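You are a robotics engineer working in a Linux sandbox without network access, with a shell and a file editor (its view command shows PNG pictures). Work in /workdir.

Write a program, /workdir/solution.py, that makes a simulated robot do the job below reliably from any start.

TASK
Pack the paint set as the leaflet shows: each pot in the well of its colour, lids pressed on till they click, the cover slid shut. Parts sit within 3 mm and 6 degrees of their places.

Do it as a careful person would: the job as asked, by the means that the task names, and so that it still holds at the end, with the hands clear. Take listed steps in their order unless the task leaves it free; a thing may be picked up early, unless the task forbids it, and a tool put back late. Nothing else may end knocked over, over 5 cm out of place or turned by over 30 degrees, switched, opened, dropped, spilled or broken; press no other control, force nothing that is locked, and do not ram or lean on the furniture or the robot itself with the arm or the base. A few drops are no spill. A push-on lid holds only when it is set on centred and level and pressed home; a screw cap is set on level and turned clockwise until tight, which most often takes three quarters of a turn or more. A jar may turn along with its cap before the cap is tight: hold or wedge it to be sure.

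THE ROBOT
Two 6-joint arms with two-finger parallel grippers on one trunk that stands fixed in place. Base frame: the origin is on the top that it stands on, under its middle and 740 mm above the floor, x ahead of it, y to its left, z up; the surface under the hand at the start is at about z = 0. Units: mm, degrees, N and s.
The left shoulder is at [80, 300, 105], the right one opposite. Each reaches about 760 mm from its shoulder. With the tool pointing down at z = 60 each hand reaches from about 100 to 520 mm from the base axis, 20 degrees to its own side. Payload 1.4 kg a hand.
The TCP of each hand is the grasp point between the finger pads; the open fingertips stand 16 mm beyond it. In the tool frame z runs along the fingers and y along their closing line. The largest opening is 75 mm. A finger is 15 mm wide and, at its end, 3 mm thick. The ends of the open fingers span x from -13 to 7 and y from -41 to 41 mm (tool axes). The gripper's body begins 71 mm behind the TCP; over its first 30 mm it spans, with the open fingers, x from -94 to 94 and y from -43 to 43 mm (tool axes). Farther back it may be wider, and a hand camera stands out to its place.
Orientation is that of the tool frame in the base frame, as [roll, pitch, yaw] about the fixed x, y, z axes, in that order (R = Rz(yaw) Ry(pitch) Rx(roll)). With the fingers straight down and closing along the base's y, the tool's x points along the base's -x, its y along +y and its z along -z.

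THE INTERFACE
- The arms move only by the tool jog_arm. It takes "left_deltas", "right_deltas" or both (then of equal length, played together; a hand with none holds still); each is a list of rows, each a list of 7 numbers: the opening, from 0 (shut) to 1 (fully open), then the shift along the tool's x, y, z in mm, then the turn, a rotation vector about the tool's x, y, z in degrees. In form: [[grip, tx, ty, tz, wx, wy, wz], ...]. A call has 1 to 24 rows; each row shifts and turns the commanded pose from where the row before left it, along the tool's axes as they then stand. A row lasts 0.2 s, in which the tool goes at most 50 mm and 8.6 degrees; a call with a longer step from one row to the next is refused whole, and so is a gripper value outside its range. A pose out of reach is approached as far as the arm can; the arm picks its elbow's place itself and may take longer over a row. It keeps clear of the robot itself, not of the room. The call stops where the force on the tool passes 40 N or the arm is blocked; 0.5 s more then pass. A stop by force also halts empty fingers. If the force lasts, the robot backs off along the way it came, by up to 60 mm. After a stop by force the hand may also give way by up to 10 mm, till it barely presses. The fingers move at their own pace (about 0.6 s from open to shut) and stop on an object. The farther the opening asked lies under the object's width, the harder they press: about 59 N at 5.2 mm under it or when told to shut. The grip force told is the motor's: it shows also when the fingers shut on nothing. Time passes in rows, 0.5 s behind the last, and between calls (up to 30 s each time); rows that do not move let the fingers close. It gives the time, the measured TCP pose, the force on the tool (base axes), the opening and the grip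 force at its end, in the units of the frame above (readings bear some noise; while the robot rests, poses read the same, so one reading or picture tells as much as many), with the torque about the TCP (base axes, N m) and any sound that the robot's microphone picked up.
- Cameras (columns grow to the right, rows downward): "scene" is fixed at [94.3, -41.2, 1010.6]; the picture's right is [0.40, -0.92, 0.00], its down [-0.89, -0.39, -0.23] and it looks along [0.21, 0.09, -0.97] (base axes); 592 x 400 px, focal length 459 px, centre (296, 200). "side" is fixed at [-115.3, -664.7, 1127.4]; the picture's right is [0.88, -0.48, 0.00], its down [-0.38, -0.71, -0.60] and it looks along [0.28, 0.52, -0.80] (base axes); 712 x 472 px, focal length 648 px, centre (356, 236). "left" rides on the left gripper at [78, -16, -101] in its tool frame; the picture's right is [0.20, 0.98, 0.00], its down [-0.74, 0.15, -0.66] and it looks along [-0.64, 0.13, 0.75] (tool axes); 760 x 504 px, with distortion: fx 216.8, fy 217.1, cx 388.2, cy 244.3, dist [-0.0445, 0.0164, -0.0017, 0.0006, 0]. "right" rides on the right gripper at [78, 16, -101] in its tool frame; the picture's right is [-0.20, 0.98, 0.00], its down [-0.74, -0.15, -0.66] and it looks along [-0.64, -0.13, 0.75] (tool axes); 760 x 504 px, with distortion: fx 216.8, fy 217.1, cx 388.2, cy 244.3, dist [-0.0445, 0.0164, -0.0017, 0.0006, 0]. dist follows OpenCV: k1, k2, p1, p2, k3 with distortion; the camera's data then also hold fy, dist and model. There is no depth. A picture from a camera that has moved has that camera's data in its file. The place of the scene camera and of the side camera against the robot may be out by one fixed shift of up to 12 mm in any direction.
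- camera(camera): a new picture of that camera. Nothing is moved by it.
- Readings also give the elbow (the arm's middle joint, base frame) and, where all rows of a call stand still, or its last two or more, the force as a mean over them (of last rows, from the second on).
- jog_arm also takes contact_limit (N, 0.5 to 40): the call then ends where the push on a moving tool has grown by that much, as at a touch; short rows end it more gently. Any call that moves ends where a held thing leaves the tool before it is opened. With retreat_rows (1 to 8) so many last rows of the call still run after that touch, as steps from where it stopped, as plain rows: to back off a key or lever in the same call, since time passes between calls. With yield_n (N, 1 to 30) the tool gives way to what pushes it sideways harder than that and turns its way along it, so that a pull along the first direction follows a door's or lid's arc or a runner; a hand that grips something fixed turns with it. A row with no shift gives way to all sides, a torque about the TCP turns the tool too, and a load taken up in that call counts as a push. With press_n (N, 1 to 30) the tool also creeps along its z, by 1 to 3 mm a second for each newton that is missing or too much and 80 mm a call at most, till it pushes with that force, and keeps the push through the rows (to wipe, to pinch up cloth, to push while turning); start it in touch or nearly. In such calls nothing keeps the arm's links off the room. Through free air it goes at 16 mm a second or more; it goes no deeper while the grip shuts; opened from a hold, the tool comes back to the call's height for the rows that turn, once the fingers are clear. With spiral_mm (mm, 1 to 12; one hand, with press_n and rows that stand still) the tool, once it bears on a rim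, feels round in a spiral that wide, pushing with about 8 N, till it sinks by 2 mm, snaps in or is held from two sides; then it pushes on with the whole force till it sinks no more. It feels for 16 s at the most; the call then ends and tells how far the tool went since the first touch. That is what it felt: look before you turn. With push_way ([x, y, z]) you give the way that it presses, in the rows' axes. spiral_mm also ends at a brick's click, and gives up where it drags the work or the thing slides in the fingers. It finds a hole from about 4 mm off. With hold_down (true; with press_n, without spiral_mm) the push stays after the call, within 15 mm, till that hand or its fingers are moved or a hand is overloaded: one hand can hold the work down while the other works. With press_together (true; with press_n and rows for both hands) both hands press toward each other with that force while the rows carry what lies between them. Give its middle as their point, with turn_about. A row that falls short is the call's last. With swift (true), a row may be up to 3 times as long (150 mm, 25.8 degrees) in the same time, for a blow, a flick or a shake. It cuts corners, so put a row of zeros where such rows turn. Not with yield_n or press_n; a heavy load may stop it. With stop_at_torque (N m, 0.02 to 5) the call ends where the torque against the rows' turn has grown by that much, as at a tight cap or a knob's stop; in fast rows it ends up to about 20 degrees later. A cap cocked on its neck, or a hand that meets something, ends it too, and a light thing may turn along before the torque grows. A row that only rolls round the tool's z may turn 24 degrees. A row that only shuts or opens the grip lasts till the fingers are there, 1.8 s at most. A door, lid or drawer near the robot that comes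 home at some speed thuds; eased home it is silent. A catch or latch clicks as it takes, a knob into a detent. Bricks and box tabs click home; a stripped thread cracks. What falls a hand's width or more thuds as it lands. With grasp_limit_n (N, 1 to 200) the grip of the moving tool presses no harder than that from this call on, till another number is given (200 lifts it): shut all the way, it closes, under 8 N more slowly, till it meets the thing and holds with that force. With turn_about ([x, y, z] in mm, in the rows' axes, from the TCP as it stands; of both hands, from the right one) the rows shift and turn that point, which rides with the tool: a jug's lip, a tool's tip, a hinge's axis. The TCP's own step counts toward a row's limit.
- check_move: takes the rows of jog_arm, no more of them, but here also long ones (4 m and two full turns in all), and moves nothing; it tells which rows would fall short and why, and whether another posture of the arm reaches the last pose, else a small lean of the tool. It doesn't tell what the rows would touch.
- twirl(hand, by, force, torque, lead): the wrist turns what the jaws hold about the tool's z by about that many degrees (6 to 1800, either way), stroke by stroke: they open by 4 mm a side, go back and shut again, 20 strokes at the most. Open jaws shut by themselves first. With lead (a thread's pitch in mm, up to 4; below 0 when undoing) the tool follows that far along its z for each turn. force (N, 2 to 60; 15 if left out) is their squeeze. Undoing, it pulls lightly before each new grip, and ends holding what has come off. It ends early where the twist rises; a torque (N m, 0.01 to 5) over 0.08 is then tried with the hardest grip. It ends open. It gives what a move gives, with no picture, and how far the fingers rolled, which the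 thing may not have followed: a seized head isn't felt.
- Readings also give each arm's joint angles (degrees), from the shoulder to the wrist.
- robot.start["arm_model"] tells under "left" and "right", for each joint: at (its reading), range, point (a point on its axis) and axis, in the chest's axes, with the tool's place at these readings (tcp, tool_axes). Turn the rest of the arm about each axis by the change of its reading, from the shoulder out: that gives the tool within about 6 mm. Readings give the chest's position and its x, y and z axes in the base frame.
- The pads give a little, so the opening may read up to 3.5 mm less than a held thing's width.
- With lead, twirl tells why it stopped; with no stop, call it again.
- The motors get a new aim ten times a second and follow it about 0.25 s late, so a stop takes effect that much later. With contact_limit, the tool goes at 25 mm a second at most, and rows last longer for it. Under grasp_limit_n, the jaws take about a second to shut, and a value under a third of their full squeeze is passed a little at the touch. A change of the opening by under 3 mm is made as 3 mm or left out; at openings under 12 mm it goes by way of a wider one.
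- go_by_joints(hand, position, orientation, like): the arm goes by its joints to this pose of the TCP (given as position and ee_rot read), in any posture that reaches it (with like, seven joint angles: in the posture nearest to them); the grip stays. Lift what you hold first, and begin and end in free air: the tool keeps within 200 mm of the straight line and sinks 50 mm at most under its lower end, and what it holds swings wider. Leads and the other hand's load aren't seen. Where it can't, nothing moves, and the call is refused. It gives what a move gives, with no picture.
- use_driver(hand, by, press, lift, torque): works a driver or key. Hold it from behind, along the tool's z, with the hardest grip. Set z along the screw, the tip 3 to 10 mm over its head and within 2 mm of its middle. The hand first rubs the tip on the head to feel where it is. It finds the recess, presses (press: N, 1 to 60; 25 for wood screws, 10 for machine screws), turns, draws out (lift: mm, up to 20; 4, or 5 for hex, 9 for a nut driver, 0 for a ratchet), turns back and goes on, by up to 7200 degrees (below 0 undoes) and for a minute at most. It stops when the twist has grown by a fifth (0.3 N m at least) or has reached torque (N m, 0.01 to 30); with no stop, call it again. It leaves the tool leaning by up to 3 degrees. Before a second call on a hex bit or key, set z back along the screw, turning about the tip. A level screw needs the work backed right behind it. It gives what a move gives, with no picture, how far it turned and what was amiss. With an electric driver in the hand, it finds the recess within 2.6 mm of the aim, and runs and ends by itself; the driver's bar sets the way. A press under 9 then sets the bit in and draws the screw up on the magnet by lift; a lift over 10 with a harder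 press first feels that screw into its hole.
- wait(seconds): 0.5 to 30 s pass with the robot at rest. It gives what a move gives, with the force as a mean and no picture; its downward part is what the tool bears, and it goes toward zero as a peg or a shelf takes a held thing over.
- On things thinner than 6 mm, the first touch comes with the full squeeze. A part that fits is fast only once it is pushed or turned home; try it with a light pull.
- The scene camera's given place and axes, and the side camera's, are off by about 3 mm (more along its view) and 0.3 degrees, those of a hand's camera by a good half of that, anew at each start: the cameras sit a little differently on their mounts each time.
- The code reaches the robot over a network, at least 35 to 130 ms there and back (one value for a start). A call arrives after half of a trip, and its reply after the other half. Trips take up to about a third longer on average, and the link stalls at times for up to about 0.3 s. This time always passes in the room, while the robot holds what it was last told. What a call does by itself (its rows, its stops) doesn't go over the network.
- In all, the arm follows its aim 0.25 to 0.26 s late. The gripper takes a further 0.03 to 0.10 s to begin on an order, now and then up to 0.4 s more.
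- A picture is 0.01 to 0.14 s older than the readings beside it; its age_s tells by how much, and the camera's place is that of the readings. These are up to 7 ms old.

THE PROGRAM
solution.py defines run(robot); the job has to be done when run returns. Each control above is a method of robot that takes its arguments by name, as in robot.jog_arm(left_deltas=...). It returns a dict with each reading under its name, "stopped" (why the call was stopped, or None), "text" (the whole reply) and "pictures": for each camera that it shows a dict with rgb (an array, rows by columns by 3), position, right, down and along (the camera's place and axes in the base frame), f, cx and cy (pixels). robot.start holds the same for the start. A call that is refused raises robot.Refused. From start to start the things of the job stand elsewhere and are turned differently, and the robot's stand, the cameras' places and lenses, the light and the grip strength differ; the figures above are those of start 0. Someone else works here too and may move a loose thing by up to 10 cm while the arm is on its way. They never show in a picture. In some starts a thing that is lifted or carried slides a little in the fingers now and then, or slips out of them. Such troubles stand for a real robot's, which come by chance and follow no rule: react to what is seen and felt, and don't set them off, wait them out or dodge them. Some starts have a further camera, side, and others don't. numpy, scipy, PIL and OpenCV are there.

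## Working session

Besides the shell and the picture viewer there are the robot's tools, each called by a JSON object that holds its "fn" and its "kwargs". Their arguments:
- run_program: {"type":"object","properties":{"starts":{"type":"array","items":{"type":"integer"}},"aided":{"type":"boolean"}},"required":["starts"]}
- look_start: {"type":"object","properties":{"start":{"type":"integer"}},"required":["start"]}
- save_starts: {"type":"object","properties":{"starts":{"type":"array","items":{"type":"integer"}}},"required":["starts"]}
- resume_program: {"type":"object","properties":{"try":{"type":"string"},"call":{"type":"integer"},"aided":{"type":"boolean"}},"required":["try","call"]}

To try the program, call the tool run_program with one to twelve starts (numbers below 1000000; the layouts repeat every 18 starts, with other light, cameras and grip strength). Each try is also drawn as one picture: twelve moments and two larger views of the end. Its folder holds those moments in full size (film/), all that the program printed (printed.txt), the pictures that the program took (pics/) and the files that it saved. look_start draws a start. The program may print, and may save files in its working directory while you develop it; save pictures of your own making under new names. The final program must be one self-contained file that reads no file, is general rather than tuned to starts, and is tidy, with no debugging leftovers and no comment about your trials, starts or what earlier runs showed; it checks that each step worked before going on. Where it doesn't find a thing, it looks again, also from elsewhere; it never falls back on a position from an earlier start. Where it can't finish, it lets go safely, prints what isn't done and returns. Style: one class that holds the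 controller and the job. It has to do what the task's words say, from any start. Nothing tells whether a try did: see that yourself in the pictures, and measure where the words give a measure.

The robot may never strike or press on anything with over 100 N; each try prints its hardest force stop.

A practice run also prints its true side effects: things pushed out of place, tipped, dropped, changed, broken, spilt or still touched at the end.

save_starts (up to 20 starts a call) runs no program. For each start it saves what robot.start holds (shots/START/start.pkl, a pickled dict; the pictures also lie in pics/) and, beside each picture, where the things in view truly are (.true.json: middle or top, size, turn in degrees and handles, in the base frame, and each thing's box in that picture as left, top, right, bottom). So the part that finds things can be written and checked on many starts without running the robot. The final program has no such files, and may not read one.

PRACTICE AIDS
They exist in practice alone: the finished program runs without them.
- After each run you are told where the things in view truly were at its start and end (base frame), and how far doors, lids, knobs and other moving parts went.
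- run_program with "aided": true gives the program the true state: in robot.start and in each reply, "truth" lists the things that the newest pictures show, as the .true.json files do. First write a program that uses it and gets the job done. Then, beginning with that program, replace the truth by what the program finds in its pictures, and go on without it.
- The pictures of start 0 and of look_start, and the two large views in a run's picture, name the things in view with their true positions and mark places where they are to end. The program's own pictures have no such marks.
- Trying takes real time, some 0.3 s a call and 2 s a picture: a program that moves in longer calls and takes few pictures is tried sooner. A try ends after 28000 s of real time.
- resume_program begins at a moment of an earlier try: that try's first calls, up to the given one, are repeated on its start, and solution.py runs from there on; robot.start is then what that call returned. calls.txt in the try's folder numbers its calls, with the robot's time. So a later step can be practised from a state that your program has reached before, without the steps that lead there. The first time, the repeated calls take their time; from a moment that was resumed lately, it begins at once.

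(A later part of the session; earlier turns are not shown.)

{"fn": "run_program", "kwargs": {"starts": [134,135,136,137,138,139,140,141,142,143,144,146]}}

```text
start 134: the program ran to its end; ended at 587 s after 363 calls; force stops 0; side effects: none; picture: runs/041_start134/film.png
truly, at the start (base frame, mm): paint case middle [286.0, -56.0, 26.0], turned -101.0 degrees; long divider middle [300.0, 212.0, 14.0], turned 0.0 degrees; short divider middle [300.0, 177.0, 14.0], turned 0.0 degrees; short divider middle [300.0, 142.0, 14.0], turned 0.0 degrees; short divider middle [300.0, 107.0, 14.0], turned 0.0 degrees; paint pot middle [102.0, -99.0, 16.0], turned -176.0 degrees; paint pot middle [412.0, -121.0, 16.0], turned 178.0 degrees; paint pot middle [417.0, 4.0, 16.0], turned -148.0 degrees; paint pot middle [195.0, -209.0, 16.0], turned 85.0 degrees; chunky brush middle [468.0, -132.0, 6.0], turned 95.0 degrees; sliding cover middle [428.0, -420.0, 10.0], turned -74.0 degrees; pot lid middle [374.0, -207.0, 6.0], turned 65.0 degrees; pot lid middle [114.0, -205.0, 6.0], turned 104.0 degrees; pot lid middle [291.0, -296.0, 6.0], turned 172.0 degrees; pot lid middle [365.0, -267.0, 6.0], turned -111.0 degrees; roof plate middle [325.0, 405.0, 15.0], turned -90.0 degrees
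truly, at the end (base frame, mm): paint case middle [284.0, -52.0, 26.0], turned -101.0 degrees; long divider middle [268.0, -49.0, 21.0], turned -101.0 degrees; short divider middle [292.0, -10.0, 21.0], turned -11.0 degrees; short divider middle [284.0, -52.0, 21.0], turned -11.0 degrees; short divider middle [276.0, -94.0, 21.0], turned -11.0 degrees; paint pot middle [315.0, 7.0, 20.0], turned 173.0 degrees; paint pot middle [308.0, -34.0, 20.0], turned -132.0 degrees; paint pot middle [300.0, -77.0, 20.0], turned -116.0 degrees; paint pot middle [292.0, -119.0, 20.0], turned 165.0 degrees; chunky brush middle [247.0, -45.0, 29.0], turned -101.0 degrees; sliding cover middle [284.0, -53.0, 54.0], turned -101.0 degrees; pot lid middle [315.0, 7.0, 35.0], turned 129.0 degrees; pot lid middle [292.0, -119.0, 35.0], turned -163.0 degrees; pot lid middle [308.0, -34.0, 35.0], turned -109.0 degrees; pot lid middle [300.0, -77.0, 35.0], turned -33.0 degrees; large raindrop piece middle [247.0, -605.0, 141.0], turned -105.0 degrees
363 The paint set is packed.
363 real 858

start 135: the program ran to its end; ended at 663 s after 391 calls; force stops 0; side effects: none; picture: runs/041_start135/film.png
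truly, at the start (base frame, mm): paint case middle [293.0, -87.0, 26.0], turned -91.0 degrees; long divider middle [300.0, 212.0, 14.0], turned 0.0 degrees; short divider middle [300.0, 177.0, 14.0], turned 0.0 degrees; short divider middle [300.0, 142.0, 14.0], turned 0.0 degrees; short divider middle [300.0, 107.0, 14.0], turned 0.0 degrees; paint pot middle [111.0, -25.0, 16.0], turned 14.0 degrees; paint pot middle [324.0, -258.0, 16.0], turned 109.0 degrees; paint pot middle [397.0, -219.0, 16.0], turned -114.0 degrees; paint pot middle [153.0, 44.0, 16.0], turned 166.0 degrees; chunky brush middle [449.0, 78.0, 6.0], turned -76.0 degrees; sliding cover middle [243.0, -443.0, 10.0], turned -177.0 degrees; pot lid middle [409.0, -120.0, 6.0], turned -149.0 degrees; pot lid middle [58.0, -153.0, 6.0], turned 119.0 degrees; pot lid middle [455.0, -291.0, 6.0], turned -112.0 degrees; pot lid middle [134.0, -124.0, 6.0], turned -34.0 degrees; roof plate middle [325.0, 405.0, 15.0], turned -90.0 degrees
truly, at the end (base frame, mm): paint case middle [290.0, -84.0, 26.0], turned -91.0 degrees; long divider middle [273.0, -84.0, 21.0], turned -91.0 degrees; short divider middle [290.0, -41.0, 21.0], turned -1.0 degrees; short divider middle [289.0, -84.0, 21.0], turned -1.0 degrees; short divider middle [288.0, -127.0, 21.0], turned -1.0 degrees; paint pot middle [311.0, -20.0, 20.0], turned -3.0 degrees; paint pot middle [309.0, -63.0, 20.0], turned 180.0 degrees; paint pot middle [309.0, -107.0, 20.0], turned -43.0 degrees; paint pot middle [308.0, -149.0, 20.0], turned 173.0 degrees; chunky brush middle [252.0, -83.0, 29.0], turned -91.0 degrees; sliding cover middle [290.0, -86.0, 54.0], turned -91.0 degrees; pot lid middle [308.0, -149.0, 35.0], turned -91.0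 degrees; pot lid middle [309.0, -107.0, 35.0], turned 150.0 degrees; pot lid middle [309.0, -63.0, 35.0], turned -24.0 degrees; pot lid middle [311.0, -20.0, 35.0], turned -49.0 degrees; large raindrop piece middle [247.0, -605.0, 141.0], turned -105.0 degrees
391 The paint set is packed.
391 real 927

start 136: the program ran to its end; ended at 660 s after 395 calls; force stops 0; side effects: none; picture: runs/041_start136/film.png
truly, at the start (base frame, mm): paint case middle [365.0, -35.0, 26.0], turned -104.0 degrees; long divider middle [300.0, 212.0, 14.0], turned 0.0 degrees; short divider middle [300.0, 177.0, 14.0], turned 0.0 degrees; short divider middle [300.0, 142.0, 14.0], turned 0.0 degrees; short divider middle [300.0, 107.0, 14.0], turned 0.0 degrees; paint pot middle [413.0, -212.0, 16.0], turned -71.0 degrees; paint pot middle [244.0, -96.0, 16.0], turned 160.0 degrees; paint pot middle [136.0, 68.0, 16.0], turned -16.0 degrees; paint pot middle [268.0, -207.0, 16.0], turned 83.0 degrees; chunky brush middle [130.0, -40.0, 8.0], turned -175.0 degrees; sliding cover middle [328.0, -345.0, 10.0], turned -85.0 degrees; pot lid middle [172.0, -267.0, 6.0], turned -105.0 degrees; pot lid middle [7.0, -112.0, 6.0], turned 44.0 degrees; pot lid middle [382.0, -484.0, 6.0], turned 65.0 degrees; pot lid middle [209.0, -194.0, 6.0], turned 177.0 degrees; roof plate middle [325.0, 405.0, 15.0], turned -90.0 degrees
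truly, at the end (base frame, mm): paint case middle [364.0, -32.0, 26.0], turned -103.0 degrees; long divider middle [348.0, -28.0, 21.0], turned -103.0 degrees; short divider middle [374.0, 10.0, 21.0], turned -13.0 degrees; short divider middle [364.0, -31.0, 21.0], turned -13.0 degrees; short divider middle [354.0, -73.0, 21.0], turned -13.0 degrees; paint pot middle [398.0, 27.0, 20.0], turned -14.0 degrees; paint pot middle [388.0, -15.0, 20.0], turned -140.0 degrees; paint pot middle [379.0, -57.0, 20.0], turned -17.0 degrees; paint pot middle [369.0, -99.0, 20.0], turned 131.0 degrees; chunky brush middle [328.0, -24.0, 29.0], turned -103.0 degrees; sliding cover middle [363.0, -33.0, 54.0], turned -104.0 degrees; pot lid middle [369.0, -99.0, 35.0], turned 17.0 degrees; pot lid middle [398.0, 27.0, 35.0], turned 46.0 degrees; pot lid middle [388.0, -15.0, 35.0], turned -173.0 degrees; pot lid middle [379.0, -57.0, 35.0], turned -120.0 degrees; large raindrop piece middle [247.0, -605.0, 141.0], turned -105.0 degrees
292 lid of the yellow pot: the lid of the yellow pot does not go into its place
395 The paint set is packed.
395 real 975

start 137: the program ran to its end; ended at 1203 s after 499 calls; force stops 0; side effects: none; picture: runs/041_start137/film.png
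truly, at the start (base frame, mm): paint case middle [308.0, -130.0, 26.0], turned -92.0 degrees; long divider middle [300.0, 112.0, 14.0], turned 0.0 degrees; short divider middle [300.0, 77.0, 14.0], turned 0.0 degrees; short divider middle [300.0, 42.0, 14.0], turned 0.0 degrees; short divider middle [300.0, 7.0, 14.0], turned 0.0 degrees; paint pot middle [199.0, -341.0, 16.0], turned -161.0 degrees; paint pot middle [429.0, -27.0, 16.0], turned 36.0 degrees; paint pot middle [418.0, -216.0, 16.0], turned 72.0 degrees; paint pot middle [310.0, -464.0, 16.0], turned 125.0 degrees; chunky brush middle [314.0, -285.0, 6.0], turned 29.0 degrees; sliding cover middle [152.0, -463.0, 10.0], turned -3.0 degrees; pot lid middle [442.0, -140.0, 6.0], turned 16.0 degrees; pot lid middle [130.0, -189.0, 6.0], turned 134.0 degrees; pot lid middle [123.0, -2.0, 6.0], turned -55.0 degrees; pot lid middle [428.0, -440.0, 6.0], turned 42.0 degrees; roof plate middle [325.0, 305.0, 15.0], turned -90.0 degrees
truly, at the end (base frame, mm): paint case middle [304.0, -128.0, 26.0], turned -91.0 degrees; long divider middle [288.0, -127.0, 21.0], turned -91.0 degrees; short divider middle [305.0, -84.0, 21.0], turned -1.0 degrees; short divider middle [304.0, -128.0, 21.0], turned -1.0 degrees; short divider middle [303.0, -171.0, 21.0], turned -1.0 degrees; paint pot middle [325.0, -64.0, 20.0], turned -11.0 degrees; paint pot middle [429.0, -27.0, 16.0], turned 36.0 degrees; paint pot middle [418.0, -216.0, 16.0], turned 72.0 degrees; paint pot middle [310.0, -464.0, 16.0], turned 125.0 degrees; chunky brush middle [314.0, -285.0, 6.0], turned 29.0 degrees; sliding cover middle [152.0, -463.0, 10.0], turned -3.0 degrees; pot lid middle [442.0, -140.0, 6.0], turned 16.0 degrees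; pot lid middle [130.0, -189.0, 6.0], turned 134.0 degrees; pot lid middle [123.0, -2.0, 6.0], turned -55.0 degrees; pot lid middle [428.0, -440.0, 6.0], turned 42.0 degrees; battery light middle [205.0, 360.0, 21.0], turned -90.0 degrees
221 yellow pot: the yellow pot is nowhere to be seen
295 yellow pot: the yellow pot is nowhere to be seen
363 yellow pot: the yellow pot is nowhere to be seen
431 yellow pot: the yellow pot is nowhere to be seen
499 yellow pot: the yellow pot is nowhere to be seen
499 Not done: yellow pot, green pot, blue pot, brush, lid of the red pot, lid of the yellow pot, lid of the green pot, lid of the blue pot, cover
499 real 1211

start 138: the program ran to its end; ended at 575 s after 375 calls; force stops 0; side effects: none; picture: runs/041_start138/film.png
truly, at the start (base frame, mm): paint case middle [298.0, 76.0, 26.0], turned -84.0 degrees; long divider middle [300.0, 312.0, 14.0], turned 0.0 degrees; short divider middle [300.0, 277.0, 14.0], turned 0.0 degrees; short divider middle [300.0, 242.0, 14.0], turned 0.0 degrees; short divider middle [300.0, 207.0, 14.0], turned 0.0 degrees; paint pot middle [480.0, -97.0, 16.0], turned -177.0 degrees; paint pot middle [142.0, 193.0, 16.0], turned 157.0 degrees; paint pot middle [52.0, 110.0, 16.0], turned -88.0 degrees; paint pot middle [90.0, -102.0, 16.0], turned -45.0 degrees; chunky brush middle [473.0, 148.0, 6.0], turned -85.0 degrees; sliding cover middle [337.0, -264.0, 10.0], turned -111.0 degrees; pot lid middle [101.0, 13.0, 6.0], turned 39.0 degrees; pot lid middle [402.0, -104.0, 6.0], turned 25.0 degrees; pot lid middle [210.0, -92.0, 6.0], turned 16.0 degrees; pot lid middle [413.0, -21.0, 6.0], turned 68.0 degrees; umbrella piece middle [363.0, -506.0, 141.0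], turned -70.0 degrees
truly, at the end (base frame, mm): paint case middle [298.0, 77.0, 26.0], turned -84.0 degrees; long divider middle [282.0, 75.0, 21.0], turned -84.0 degrees; short divider middle [293.0, 120.0, 21.0], turned 6.0 degrees; short divider middle [297.0, 77.0, 21.0], turned 6.0 degrees; short divider middle [302.0, 34.0, 21.0], turned 6.0 degrees; paint pot middle [312.0, 143.0, 20.0], turned -126.0 degrees; paint pot middle [315.0, 101.0, 20.0], turned 149.0 degrees; paint pot middle [320.0, 58.0, 20.0], turned -100.0 degrees; paint pot middle [324.0, 16.0, 20.0], turned -11.0 degrees; chunky brush middle [261.0, 73.0, 29.0], turned -84.0 degrees; sliding cover middle [298.0, 76.0, 54.0], turned -84.0 degrees; pot lid middle [312.0, 143.0, 35.0], turned 75.0 degrees; pot lid middle [320.0, 58.0, 35.0], turned 91.0 degrees; pot lid middle [324.0, 16.0, 35.0], turned 51.0 degrees; pot lid middle [315.0, 101.0, 35.0], turned 29.0 degrees; large raindrop piece middle [247.0, -505.0, 141.0], turned -105.0 degrees
325 cover: the right arm stopped short (stopped in row 7 (right hand): the held thing left the tool; the commanded pose is now the measured one)
339 cover: the right arm stopped short (stopped in row 7 (right hand): the held thing left the tool; the commanded pose is now the measured one)
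375 The paint set is packed.
375 real 832

start 139: the program ran to its end; ended at 722 s after 432 calls; force stops 0; side effects: none; picture: runs/041_start139/film.png
truly, at the start (base frame, mm): paint case middle [349.0, 104.0, 26.0], turned -179.0 degrees; long divider middle [300.0, 312.0, 14.0], turned 0.0 degrees; short divider middle [300.0, 277.0, 14.0], turned 0.0 degrees; short divider middle [300.0, 242.0, 14.0], turned 0.0 degrees; short divider middle [300.0, 207.0, 14.0], turned 0.0 degrees; paint pot middle [213.0, -137.0, 16.0], turned 64.0 degrees; paint pot middle [241.0, 0.0, 16.0], turned -143.0 degrees; paint pot middle [487.0, -91.0, 16.0], turned -110.0 degrees; paint pot middle [74.0, -83.0, 16.0], turned -100.0 degrees; chunky brush middle [351.0, -129.0, 6.0], turned 73.0 degrees; sliding cover middle [327.0, -338.0, 10.0], turned -29.0 degrees; pot lid middle [175.0, 166.0, 6.0], turned 23.0 degrees; pot lid middle [197.0, -76.0, 6.0], turned -56.0 degrees; pot lid middle [477.0, 14.0, 6.0], turned 179.0 degrees; pot lid middle [439.0, -175.0, 6.0], turned 137.0 degrees; umbrella piece middle [363.0, -506.0, 141.0], turned -70.0 degrees
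truly, at the end (base frame, mm): paint case middle [353.0, 104.0, 26.0], turned -180.0 degrees; long divider middle [353.0, 120.0, 21.0], turned 0.0 degrees; short divider middle [396.0, 104.0, 21.0], turned -90.0 degrees; short divider middle [353.0, 104.0, 21.0], turned -90.0 degrees; short divider middle [310.0, 104.0, 21.0], turned -90.0 degrees; paint pot middle [376.0, 84.0, 20.0], turned -83.0 degrees; paint pot middle [332.0, 84.0, 20.0], turned -52.0 degrees; paint pot middle [289.0, 83.0, 20.0], turned -9.0 degrees; chunky brush middle [354.0, 141.0, 29.0], turned 180.0 degrees; sliding cover middle [352.0, 104.0, 54.0], turned 0.0 degrees; pot lid middle [376.0, 84.0, 35.0], turned 114.0 degrees; pot lid middle [419.0, 84.0, 35.0], turned 20.0 degrees; pot lid middle [289.0, 83.0, 35.0], turned 119.0 degrees; pot lid middle [332.0, 84.0, 35.0], turned 136.0 degrees; umbrella knob middle [205.0, 480.0, 18.0], turned -90.0 degrees; umbrella piece middle [254.0, -591.0, 141.0], turned -81.0 degrees
175 green pot: the case is not where it was
432 The paint set is packed.
432 real 1016

start 140: the program ran to its end; ended at 865 s after 271 calls; force stops 0; side effects: none; picture: runs/041_start140/film.png
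truly, at the start (base frame, mm): paint case middle [296.0, -247.0, 26.0], turned -89.0 degrees; long divider middle [300.0, 12.0, 14.0], turned 0.0 degrees; short divider middle [300.0, -23.0, 14.0], turned 0.0 degrees; short divider middle [300.0, -58.0, 14.0], turned 0.0 degrees; short divider middle [300.0, -93.0, 14.0], turned 0.0 degrees; paint pot middle [123.0, -526.0, 16.0], turned 76.0 degrees; paint pot middle [424.0, -176.0, 16.0], turned -169.0 degrees; paint pot middle [131.0, -401.0, 16.0], turned 7.0 degrees; paint pot middle [245.0, -391.0, 16.0], turned 179.0 degrees; chunky brush middle [118.0, -127.0, 6.0], turned -112.0 degrees; sliding cover middle [386.0, -612.0, 10.0], turned -77.0 degrees; pot lid middle [141.0, -306.0, 6.0], turned 113.0 degrees; pot lid middle [132.0, -184.0, 6.0], turned -63.0 degrees; pot lid middle [329.0, -436.0, 6.0], turned -47.0 degrees; pot lid middle [409.0, -268.0, 6.0], turned 24.0 degrees; roof plate middle [325.0, 205.0, 15.0], turned -90.0 degrees
truly, at the end (base frame, mm): paint case middle [316.0, -406.0, 35.0], turned -150.0 degrees; long divider middle [314.0, -378.0, 40.0], turned 33.0 degrees; short divider middle [300.0, -23.0, 14.0], turned 0.0 degrees; short divider middle [300.0, -58.0, 14.0], turned 0.0 degrees; short divider middle [300.0, -93.0, 14.0], turned 0.0 degrees; paint pot middle [123.0, -526.0, 16.0], turned 76.0 degrees; paint pot middle [424.0, -176.0, 16.0], turned -169.0 degrees; paint pot middle [131.0, -401.0, 16.0], turned 7.0 degrees; paint pot middle [241.0, -260.0, 16.0], turned 149.0 degrees; chunky brush middle [118.0, -127.0, 6.0], turned -112.0 degrees; sliding cover middle [386.0, -612.0, 10.0], turned -77.0 degrees; pot lid middle [141.0, -306.0, 6.0], turned 113.0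 degrees; pot lid middle [132.0, -184.0, 6.0], turned -63.0 degrees; pot lid middle [328.0, -439.0, 6.0], turned -49.0 degrees; pot lid middle [409.0, -268.0, 6.0], turned 24.0 degrees; large raindrop piece middle [247.0, -805.0, 141.0], turned -105.0 degrees
69 long divider: the case is not where it was
181 long divider: the long divider cannot be seen between the fingers
185 long divider: the long divider is not where it was
263 long divider: the case cannot be seen between the fingers
267 long divider: the case is not where it was
271 Not done: long divider, short divider 1, short divider 2, short divider 3, red pot, yellow pot, green pot, blue pot, brush, lid of the red pot, lid of the yellow pot, lid of the green pot, lid of the blue pot, cover
271 real 1078

start 141: the program ran to its end; ended at 629 s after 387 calls; force stops 0; side effects: none; picture: runs/041_start141/film.png
truly, at the start (base frame, mm): paint case middle [369.0, 61.0, 26.0], turned -179.0 degrees; long divider middle [300.0, 312.0, 14.0], turned 0.0 degrees; short divider middle [300.0, 277.0, 14.0], turned 0.0 degrees; short divider middle [300.0, 242.0, 14.0], turned 0.0 degrees; short divider middle [300.0, 207.0, 14.0], turned 0.0 degrees; paint pot middle [188.0, -103.0, 16.0], turned 41.0 degrees; paint pot middle [406.0, -110.0, 16.0], turned 101.0 degrees; paint pot middle [225.0, -162.0, 16.0], turned -31.0 degrees; paint pot middle [231.0, -40.0, 16.0], turned 172.0 degrees; chunky brush middle [96.0, -105.0, 6.0], turned -108.0 degrees; sliding cover middle [376.0, -296.0, 10.0], turned -4.0 degrees; pot lid middle [154.0, 145.0, 6.0], turned -61.0 degrees; pot lid middle [223.0, -221.0, 6.0], turned 135.0 degrees; pot lid middle [462.0, -117.0, 6.0], turned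 -118.0 degrees; pot lid middle [286.0, -173.0, 6.0], turned 24.0 degrees; umbrella piece middle [363.0, -506.0, 141.0], turned -70.0 degrees
truly, at the end (base frame, mm): paint case middle [370.0, 62.0, 26.0], turned -180.0 degrees; long divider middle [369.0, 78.0, 21.0], turned 0.0 degrees; short divider middle [413.0, 62.0, 21.0], turned -90.0 degrees; short divider middle [369.0, 62.0, 21.0], turned -90.0 degrees; short divider middle [327.0, 62.0, 21.0], turned -90.0 degrees; paint pot middle [434.0, 42.0, 20.0], turned 118.0 degrees; paint pot middle [392.0, 42.0, 20.0], turned 129.0 degrees; paint pot middle [349.0, 42.0, 20.0], turned 40.0 degrees; paint pot middle [306.0, 42.0, 20.0], turned -121.0 degrees; chunky brush middle [370.0, 99.0, 29.0], turned 180.0 degrees; sliding cover middle [368.0, 62.0, 54.0], turned -180.0 degrees; pot lid middle [434.0, 42.0, 35.0], turned -30.0 degrees; pot lid middle [392.0, 42.0, 35.0], turned -150.0 degrees; pot lid middle [306.0, 42.0, 35.0], turned -148.0 degrees; pot lid middle [349.0, 42.0, 35.0], turned 85.0 degrees; large raindrop piece middle [247.0, -505.0, 141.0], turned -105.0 degrees
350 cover: the right arm stopped short (stopped in row 12 (right hand): the held thing left the tool; the commanded pose is now the measured one)
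387 The paint set is packed.
387 real 950

start 142: the program ran to its end; ended at 533 s after 340 calls; force stops 0; side effects: none; picture: runs/041_start142/film.png
truly, at the start (base frame, mm): paint case middle [299.0, -30.0, 26.0], turned -88.0 degrees; long divider middle [300.0, 212.0, 14.0], turned 0.0 degrees; short divider middle [300.0, 177.0, 14.0], turned 0.0 degrees; short divider middle [300.0, 142.0, 14.0], turned 0.0 degrees; short divider middle [300.0, 107.0, 14.0], turned 0.0 degrees; paint pot middle [110.0, 86.0, 16.0], turned 178.0 degrees; paint pot middle [492.0, -379.0, 16.0], turned -12.0 degrees; paint pot middle [480.0, -66.0, 16.0], turned -7.0 degrees; paint pot middle [184.0, -347.0, 16.0], turned 26.0 degrees; chunky brush middle [449.0, 95.0, 6.0], turned -61.0 degrees; sliding cover middle [310.0, -410.0, 10.0], turned -93.0 degrees; pot lid middle [239.0, -240.0, 6.0], turned -92.0 degrees; pot lid middle [295.0, -200.0, 6.0], turned 139.0 degrees; pot lid middle [427.0, -195.0, 6.0], turned 44.0 degrees; pot lid middle [363.0, -266.0, 6.0], turned -12.0 degrees; roof plate middle [325.0, 405.0, 15.0], turned -90.0 degrees
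truly, at the end (base frame, mm): paint case middle [297.0, -29.0, 26.0], turned -88.0 degrees; long divider middle [281.0, -29.0, 21.0], turned -88.0 degrees; short divider middle [295.0, 14.0, 21.0], turned 2.0 degrees; short divider middle [297.0, -29.0, 21.0], turned 2.0 degrees; short divider middle [298.0, -71.0, 21.0], turned 2.0 degrees; paint pot middle [314.0, 37.0, 20.0], turned 161.0 degrees; paint pot middle [316.0, -6.0, 20.0], turned 93.0 degrees; paint pot middle [317.0, -49.0, 20.0], turned 54.0 degrees; paint pot middle [319.0, -93.0, 20.0], turned 175.0 degrees; chunky brush middle [260.0, -30.0, 29.0], turned -88.0 degrees; sliding cover middle [297.0, -30.0, 54.0], turned -88.0 degrees; pot lid middle [319.0, -93.0, 35.0], turned 1.0 degrees; pot lid middle [316.0, -6.0, 35.0], turned -159.0 degrees; pot lid middle [317.0, -49.0, 35.0], turned 120.0 degrees; pot lid middle [314.0, 37.0, 35.0], turned 80.0 degrees; large raindrop piece middle [247.0, -605.0, 141.0], turned -105.0 degrees
340 The paint set is packed.
340 real 766

start 143: the program ran to its end; ended at 1078 s after 509 calls; force stops 0; side effects: none; picture: runs/041_start143/film.png
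truly, at the start (base frame, mm): paint case middle [341.0, -384.0, 26.0], turned 106.0 degrees; long divider middle [300.0, -88.0, 14.0], turned 0.0 degrees; short divider middle [300.0, -123.0, 14.0], turned 0.0 degrees; short divider middle [300.0, -158.0, 14.0], turned 0.0 degrees; short divider middle [300.0, -193.0, 14.0], turned 0.0 degrees; paint pot middle [268.0, -525.0, 16.0], turned -98.0 degrees; paint pot middle [481.0, -396.0, 16.0], turned -62.0 degrees; paint pot middle [557.0, -545.0, 16.0], turned 82.0 degrees; paint pot middle [212.0, -458.0, 16.0], turned -171.0 degrees; chunky brush middle [64.0, -544.0, 6.0], turned -74.0 degrees; sliding cover middle [239.0, -727.0, 10.0], turned -158.0 degrees; pot lid middle [141.0, -395.0, 6.0], turned 92.0 degrees; pot lid middle [471.0, -272.0, 6.0], turned 72.0 degrees; pot lid middle [216.0, -584.0, 6.0], turned 153.0 degrees; pot lid middle [444.0, -548.0, 6.0], turned 71.0 degrees; night light base middle [300.0, 285.0, 9.0], turned -90.0 degrees
truly, at the end (base frame, mm): paint case middle [331.0, -353.0, 26.0], turned -120.0 degrees; long divider middle [317.0, -345.0, 21.0], turned 60.0 degrees; short divider middle [353.0, -316.0, 21.0], turned -30.0 degrees; short divider middle [331.0, -353.0, 21.0], turned -30.0 degrees; short divider middle [310.0, -390.0, 21.0], turned -30.0 degrees; paint pot middle [382.0, -307.0, 20.0], turned 8.0 degrees; paint pot middle [359.0, -344.0, 20.0], turned 9.0 degrees; paint pot middle [339.0, -382.0, 20.0], turned -98.0 degrees; paint pot middle [316.0, -419.0, 20.0], turned -69.0 degrees; chunky brush middle [300.0, -334.0, 29.0], turned -120.0 degrees; sliding cover middle [331.0, -355.0, 54.0], turned -120.0 degrees; pot lid middle [316.0, -419.0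, 35.0], turned 137.0 degrees; pot lid middle [382.0, -307.0, 35.0], turned 131.0 degrees; pot lid middle [339.0, -382.0, 35.0], turned 92.0 degrees; pot lid middle [359.0, -344.0, 35.0], turned 161.0 degrees
258 green pot: the case is not where it was
509 The paint set is packed.
509 real 1376

start 144: the program ran to its end; ended at 524 s after 337 calls; force stops 0; side effects: none; picture: runs/041_start144/film.png
truly, at the start (base frame, mm): paint case middle [318.0, 82.0, 26.0], turned -85.0 degrees; long divider middle [300.0, 312.0, 14.0], turned 0.0 degrees; short divider middle [300.0, 277.0, 14.0], turned 0.0 degrees; short divider middle [300.0, 242.0, 14.0], turned 0.0 degrees; short divider middle [300.0, 207.0, 14.0], turned 0.0 degrees; paint pot middle [446.0, -49.0, 16.0], turned 110.0 degrees; paint pot middle [462.0, 154.0, 16.0], turned 57.0 degrees; paint pot middle [353.0, -139.0, 16.0], turned 165.0 degrees; paint pot middle [113.0, 81.0, 16.0], turned 134.0 degrees; chunky brush middle [263.0, -71.0, 6.0], turned 15.0 degrees; sliding cover middle [267.0, -298.0, 10.0], turned -83.0 degrees; pot lid middle [448.0, 254.0, 6.0], turned 48.0 degrees; pot lid middle [59.0, -71.0, 6.0], turned -174.0 degrees; pot lid middle [225.0, -152.0, 6.0], turned 53.0 degrees; pot lid middle [128.0, 14.0, 6.0], turned 124.0 degrees; umbrella piece middle [363.0, -506.0, 141.0], turned -70.0 degrees
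truly, at the end (base frame, mm): paint case middle [318.0, 82.0, 26.0], turned -85.0 degrees; long divider middle [301.0, 81.0, 21.0], turned -85.0 degrees; short divider middle [313.0, 125.0, 21.0], turned 5.0 degrees; short divider middle [317.0, 82.0, 21.0], turned 5.0 degrees; short divider middle [321.0, 39.0, 21.0], turned 5.0 degrees; paint pot middle [332.0, 149.0, 20.0], turned 70.0 degrees; paint pot middle [336.0, 106.0, 20.0], turned -12.0 degrees; paint pot middle [340.0, 63.0, 20.0], turned 142.0 degrees; paint pot middle [344.0, 20.0, 20.0], turned 128.0 degrees; chunky brush middle [280.0, 79.0, 29.0], turned -85.0 degrees; sliding cover middle [318.0, 81.0, 54.0], turned -85.0 degrees; pot lid middle [344.0, 20.0, 35.0], turned -37.0 degrees; pot lid middle [336.0, 106.0, 35.0], turned 116.0 degrees; pot lid middle [340.0, 63.0, 35.0], turned 43.0 degrees; pot lid middle [332.0, 149.0, 35.0], turned 114.0 degrees; large raindrop piece middle [247.0, -505.0, 141.0], turned -105.0 degrees
337 The paint set is packed.
337 real 757

start 146: the program ran to its end; ended at 691 s after 429 calls; force stops 0; side effects: none; picture: runs/041_start146/film.png
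truly, at the start (base frame, mm): paint case middle [321.0, -56.0, 26.0], turned 92.0 degrees; long divider middle [300.0, 212.0, 14.0], turned 0.0 degrees; short divider middle [300.0, 177.0, 14.0], turned 0.0 degrees; short divider middle [300.0, 142.0, 14.0], turned 0.0 degrees; short divider middle [300.0, 107.0, 14.0], turned 0.0 degrees; paint pot middle [207.0, -370.0, 16.0], turned -120.0 degrees; paint pot middle [481.0, -31.0, 16.0], turned 176.0 degrees; paint pot middle [472.0, -117.0, 16.0], turned -125.0 degrees; paint pot middle [300.0, -259.0, 16.0], turned 61.0 degrees; chunky brush middle [171.0, -170.0, 6.0], turned -44.0 degrees; sliding cover middle [385.0, -420.0, 10.0], turned 124.0 degrees; pot lid middle [433.0, 80.0, 6.0], turned -133.0 degrees; pot lid middle [98.0, -26.0, 6.0], turned -99.0 degrees; pot lid middle [438.0, -261.0, 6.0], turned -15.0 degrees; pot lid middle [439.0, -178.0, 6.0], turned -164.0 degrees; roof plate middle [325.0, 405.0, 15.0], turned -90.0 degrees
truly, at the end (base frame, mm): paint case middle [338.0, -77.0, 26.0], turned -179.0 degrees; long divider middle [338.0, -61.0, 21.0], turned 1.0 degrees; short divider middle [381.0, -76.0, 21.0], turned -89.0 degrees; short divider middle [338.0, -77.0, 21.0], turned -89.0 degrees; short divider middle [295.0, -77.0, 21.0], turned -89.0 degrees; paint pot middle [403.0, -96.0, 20.0], turned -60.0 degrees; paint pot middle [361.0, -97.0, 20.0], turned 134.0 degrees; paint pot middle [317.0, -97.0, 20.0], turned -166.0 degrees; paint pot middle [274.0, -98.0, 20.0], turned 46.0 degrees; chunky brush middle [339.0, -40.0, 29.0], turned -179.0 degrees; sliding cover middle [337.0, -77.0, 54.0], turned -179.0 degrees; pot lid middle [274.0, -98.0, 35.0], turned -117.0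 degrees; pot lid middle [317.0, -97.0, 35.0], turned 156.0 degrees; pot lid middle [403.0, -96.0, 35.0], turned -15.0 degrees; pot lid middle [361.0, -97.0, 35.0], turned -134.0 degrees; large raindrop piece middle [247.0, -605.0, 141.0], turned -105.0 degrees
341 lid of the green pot: the lid of the green pot does not go into its place
429 The paint set is packed.
429 real 1033
```

```bash
cd /workdir; head -30 runs/041_start137/dev.txt | cut -c1-200; echo; cut -c1-230 runs/041_start140/dev.txt
```

```text
7   locate rack 1 0.8 [298 107   0   0]
7   locate case 1 0.7 [ 308 -135    0  -92]
7   locate cover 1 0.85 [ 149 -470    0  177]
7   locate red pot 1 0.72 [ 195 -349    0    0]
7   locate yellow pot 1 0.72 None
9   locate yellow pot 3 0.72 None
12   locate yellow pot 4 0.72 None
14   locate yellow pot 6 0.72 None
17   locate yellow pot 7 0.72 None
19   locate yellow pot 9 0.72 None
24   locate yellow pot 10 0.72 None
26   locate yellow pot 12 0.72 None
31   locate yellow pot 13 0.72 None
33   locate yellow pot 15 0.72 None
38   locate yellow pot 16 0.72 None
40   locate yellow pot 18 0.72 None
43   locate yellow pot 19 0.72 None
45   locate yellow pot 21 0.72 None
50   locate yellow pot 22 0.72 None
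52   locate yellow pot 24 0.72 None
57   locate yellow pot 25 0.72 None
59   locate yellow pot 27 0.72 None
64   locate yellow pot 28 0.72 None
66   locate yellow pot 30 0.72 None
66   locate yellow pot 30 0.62 None
66   locate green pot 30 0.62 [ 401 -226    0    0]
66   locate blue pot 30 0.62 [ 309 -471    0    0]
66   locate brush 30 0.62 [ 312 -291    0   29]
66   locate lid of the red pot 30 0.62 [ 438 -145    0    0]
66   locate lid of the yellow pot 30 0.62 [ 425 -447    0    0]

7   locate rack 1 0.8 [297  15   0   0]
7   locate case 1 0.7 [ 295 -244    0  -89]
7   locate cover 1 0.85 [ 389 -610    0  103]
7   locate red pot 1 0.72 None
9   locate red pot 3 0.72 [ 119 -520    0    0]
9   locate yellow pot 3 0.72 None
12   locate yellow pot 4 0.72 None
14   locate yellow pot 6 0.72 [ 407 -174    0    0]
14   locate green pot 6 0.72 [ 131 -399    0    0]
14   locate blue pot 6 0.72 [ 246 -389    0    0]
14   locate brush 6 0.86 [ 117 -122    0 -112]
14   locate lid of the red pot 6 0.89 [ 333 -434    0    0]
14   locate lid of the yellow pot 6 0.89 [ 413 -264    0    0]
14   locate lid of the green pot 6 0.89 [ 133 -180    0    0]
14   locate lid of the blue pot 6 0.89 None
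17   locate lid of the blue pot 7 0.89 None
19   locate lid of the blue pot 9 0.89 [ 137 -308    0    0]
30   spot case OK 579 0.97 [ 4.4 -3.5 -2.3 -0.5 -1.   1.7] z -2.3
32   spot case OK 561 0.96 [-3.5  2.3 -0.2 -0.1 -0.3  0.3] z -0.2
36   spot case OK 558 0.98 [ 6.5 -3.6 -1.3 -0.7 -1.1 -0.6] z -1.3
38   spot case OK 496 0.92 [-4.3 -2.5 -0.1 -1.2  0.1 -0.1] z -0.1
42 calibrated right [-0.  -0.8  0.6 -0.8 -0.2 -2.4] [-0.8  1.1  0.5] [  78.4   17.  -102.8] 7
45   locate case 1 0.7 [ 295 -244    0  -89]
45 shift [-0.  -1.5]
45 # mark long divider
45 == long divider right lean 12 hold 0 val 0.90 from [297  14   3   0] goal None case [ 295 -245    0  -89]
48   spot rack OK 498 0.98 [ 3.3  1.5  1.2  0.6  0.5 -0.3] z 1.2
50   spot rack OK 468 0.94 [ 0.7 -1.4 -0.4 -0.1  0.1 -0.2] z 0.8
54   load 64 0.9 [ 0.7 -0.5  1.1  0.1 -0.1  0. ] k0 [0. 2. 2.] w 3.1
56   watch [ -1.    0.5  58.6  -0.2  -0.1 -13.3] case 493 0.93 1.3 | load 64 0.98 [ 0.   0.1  0.2 -0.1 -0.1  0.1] k0 [ 0. -1. -1.] w 3.1 trim [-0.   1.1  0.4]
58   watch [ 0.4  0.4 25.8  0.4 -0.1 -0.5] case 498 0.94 1.7 | load 62 0.93 [-0.   0.1  0.3 -0.  -0.2  0.1] k0 [0. 1. 1.] w 3.1 trim [0.1 0.5 0.9]
59   push [-0.5  0.1 17.9  0.1  0.1 -0.1] F [0.9, -0.6, 7.7]
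60   watch [-0.4  0.4 18.3  0.3  0.1  0. ] case 477 0.93 0.6 | load 52 0.92 [-0.2  0.1  0.2  0.1 -0.2  0.1] k0 [0. 3. 3.] w 3.1 trim [0.1 0.5 0.9]
61   wiggle (0, 3, 0.8999999999999999) [ 0.2  0.9 17.4  0.2 -0.   0.3] F [4.0, -0.6, 3.5]
62   watch [-0.5  0.1 17.   0.2 -0.1  0.2] case 475 0.92 1.0 | load 50 0.95 [-0.4 -0.  -0.   0.1 -0.2 -0.1] k0 [0. 3. 3.] w 3.1 trim [0.1 0.5 0.9]
63   wiggle (0, 5, 1.5) [ 0.4  1.5 16.3  0.2 -0.1  0.4] F [2.8, -0.5, 2.5]
64   watch [-0.7  1.1 15.9  0.2 -0.2  0.7] case 476 0.94 1.0 | load 49 0.96 [-0.6  0.  -0.2  0.1 -0.2 -0.1] k0 [0. 2. 2.] w 3.1 trim [0.1 0.5 0.9]
65   push [-0.2  0.8 12.4 -0.   0.2  0.3] F [-0.7, -1.9, 18.6]
66   wiggle (3, 3, 0) [-0.4  0.6  7.  -0.5  0.1  0.3] F [1.5, 0.7, 9.0]
67   watch [ 3.4  0.5  7.9 -0.4 -7.1  0.8] case 448 0.94 0.5 | load 40 1.0 [ 3.4 -0.2  0.2  0.  -7.6  0.3] SLIDk2 [ 0. 22. 23.] w 3.1 trim [0.1 0.5 0.9]
68   push [ 2.6  3.9 25.4  0.8 -0.5  0.2] F [1.0, -1.0, -4.1]
69   spot case FAIL 480 0.45 [-3.   0.7  3.  -0.2  0.  -0.7] z 2.8
69   spot case FAIL 479 0.45 [-2.4 -0.8  2.8 -0.2  0.1 -1.3] z 2.8
69 >> long divider: the case is not where it was
81   locate case 1 0.7 [ 363 -376    0 -164]
81   locate cover 1 0.85 [ 389 -612    0  103]
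81   locate long divider 1 0.8 None
83   locate long divider 3 0.8 [ 318 -605    0  103]
83   locate red pot 3 0.72 [ 121 -525    0    0]
83   locate yellow pot 3 0.72 [ 426 -173    0    0]
83   locate green pot 3 0.72 None
86   locate green pot 4 0.72 [ 132 -400    0    0]
86   locate blue pot 4 0.72 [ 246 -391    0    0]
86   locate brush 4 0.86 [ 117 -124    0 -112]
86   locate lid of the red pot 4 0.89 [ 413 -265    0    0]
86   locate lid of the yellow pot 4 0.89 [ 133 -182    0    0]
86   locate lid of the green pot 4 0.89 None
88   locate lid of the green pot 6 0.89 None
91   locate lid of the green pot 7 0.89 None
93   locate lid of the green pot 9 0.89 [ 141 -303    0    0]
93   locate lid of the blue pot 9 0.89 None
98   locate lid of the blue pot 10 0.89 None
100   locate lid of the blue pot 12 0.89 None
105   locate lid of the blue pot 13 0.89 None
107   locate lid of the blue pot 15 0.89 None
112   locate lid of the blue pot 16 0.89 None
114   locate lid of the blue pot 18 0.89 None
118   locate lid of the blue pot 19 0.89 None
120   locate lid of the blue pot 21 0.89 None
127   locate lid of the blue pot 22 0.89 None
129   locate lid of the blue pot 24 0.89 None
135   locate lid of the blue pot 25 0.89 None
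137   locate lid of the blue pot 27 0.89 None
142   locate lid of the blue pot 28 0.89 None
144   locate lid of the blue pot 30 0.89 None
144   locate lid of the blue pot 30 0.62 [251  45   0   0]
148 == blue pot right lean 24 hold 0 val 0.74 from [ 246 -391    0    0] goal [ 235 -260    0  -15] case [ 363 -376    0 -164]
151   spot blue pot OK 85 0.94 [-1.3  1.6 -0.1 -1.   0.5  0. ] z -0.1
153   spot blue pot OK 84 0.91 [-1.2  0.9  1.2  0.6 -0.4 -0. ] z 1.1
157   load 65 0.96 [ 0.1 -0.2  0.5 -0.2 -0.1 -0. ] k0 [0. 1. 1.] w 28.6
163 == case right lean 12 hold 1 val 0.87 from [ 363 -376    0 -164] goal [ 310 -400    0 -150] case [ 363 -376    0 -164]
165   spot case OK 555 0.74 [ 4.5  0.5  8.   4.3 -0.5 -1.8] z 8.0
171   load 422 0.94 [-0.7  0.6  1.5  0.2 -0.   0.1] k0 [0. 3. 3.] w 7.0
177 == long divider right lean 12 hold 1 val 0.94 from [ 318 -605    0  103] goal None case [ 316 -406    0 -150]
179   spot long divider OK 148 0.61 [-0.1  1.9 -4.3  0.4 -0.3 -0.7] z -4.3
181   spot long divider FAIL 148 0.49 [ 3.5 -0.1 -4.5  0.1  0.   0.2] z -8.8
181 >> long divider: the long divider cannot be seen between the fingers
183 == long divider right lean 24 hold 0 val 0.84 from [ 316 -606   -4  102] goal None case [ 316 -406    0 -150]
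185   spot long divider FAIL 150 0.52 [ 3.5  1.6 -6.1  0.1  0.   0.3] z -6.1
185 >> long divider: the long divider is not where it was
191   locate case 1 0.7 [ 319 -406    0 -149]
191   locate cover 1 0.85 [ 389 -612    0  103]
191   locate long divider 1 0.8 None
193   locate long divider 3 0.8 None
196   locate long divider 4 0.8 None
198   locate long divider 6 0.8 None
201   locate long divider 7 0.8 None
203   locate long divider 9 0.8 None
208   locate long divider 10 0.8 None
210   locate long divider 12 0.8 None
215   locate long divider 13 0.8 None
217   locate long divider 15 0.8 None
222   locate long divider 16 0.8 None
224   locate long divider 18 0.8 None
228   locate long divider 19 0.8 None
230   locate long divider 21 0.8 None
237   locate long divider 22 0.8 None
239   locate long divider 24 0.8 None
245   locate long divider 25 0.8 None
247   locate long divider 27 0.8 None
252   locate long divider 28 0.8 None
254   locate long divider 30 0.8 None
254   locate long divider 30 0.62 [ 264 -358    0   29]
254   locate red pot 30 0.62 [ 125 -527    0    0]
254   locate yellow pot 30 0.62 [ 426 -173    0    0]
254   locate green pot 30 0.62 [ 133 -400    0    0]
254   locate blue pot 30 0.62 [ 242 -259    0    0]
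254   locate brush 30 0.62 [ 117 -124    0 -112]
254   locate lid of the red pot 30 0.62 [ 413 -265    0    0]
254   locate lid of the yellow pot 30 0.62 [ 133 -182    0    0]
254   locate lid of the green pot 30 0.62 [ 141 -304    0    0]
254   locate lid of the blue pot 30 0.62 [461 438   0   0]
258 == case right lean 18 hold 5 val 0.69 from [ 319 -406    0 -149] goal [ 185 -625    0 -165] case [ 319 -406    0 -149]
261   spot case OK 548 0.67 [ 3.3 -0.7 10.2  2.6 -0.9 -1.5] z 10.2
263   spot case FAIL 496 0.61 [ 1.4  0.7 -0.1  0.9 -0.1 -0.4] z 10.1
263   spot case FAIL 407 0.37 [ 6.3 -0.4 -0.1 -0.1 -0.4 -0.6] z -0.1
263   spot case FAIL 496 0.41 [ -3.2 -16.7   9.5   0.2   0.    4.9] z 9.5
263 >> long divider: the case cannot be seen between the fingers
265 == case right lean 30 hold 5 val 0.76 from [ 315 -407   10 -151] goal [ 185 -625    0 -165] case [ 315 -407   10 -151]
267   spot case FAIL 535 0.53 [-0.   5.7  9.   1.2 -0.6 -0.3] z 9.0
267   spot case FAIL 547 0.46 [-2.  -7.5  5.8  1.3 -1.7  0.4] z 5.8
267   spot case FAIL 551 0.49 [ -0.  -14.2   9.7   1.4  -1.3  -0.2] z 9.7
267   spot case FAIL 472 0.44 [-2.4  6.4  2.3  0.7  0.1 -3.6] z 2.3
267 >> long divider: the case is not where it was
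271 >> Not done: long divider, short divider 1, short divider 2, short divider 3, red pot, yellow pot, green pot, blue pot, brush, lid of the red pot, lid of the yellow pot, lid of the green pot, lid of the blue pot, cover
271 >> real 1078
```

```bash
cd /workdir/w; python show.py 041_start140 60,64,67,69 2.2 '(170,0,590,400)'
```

```text
(no output)
```

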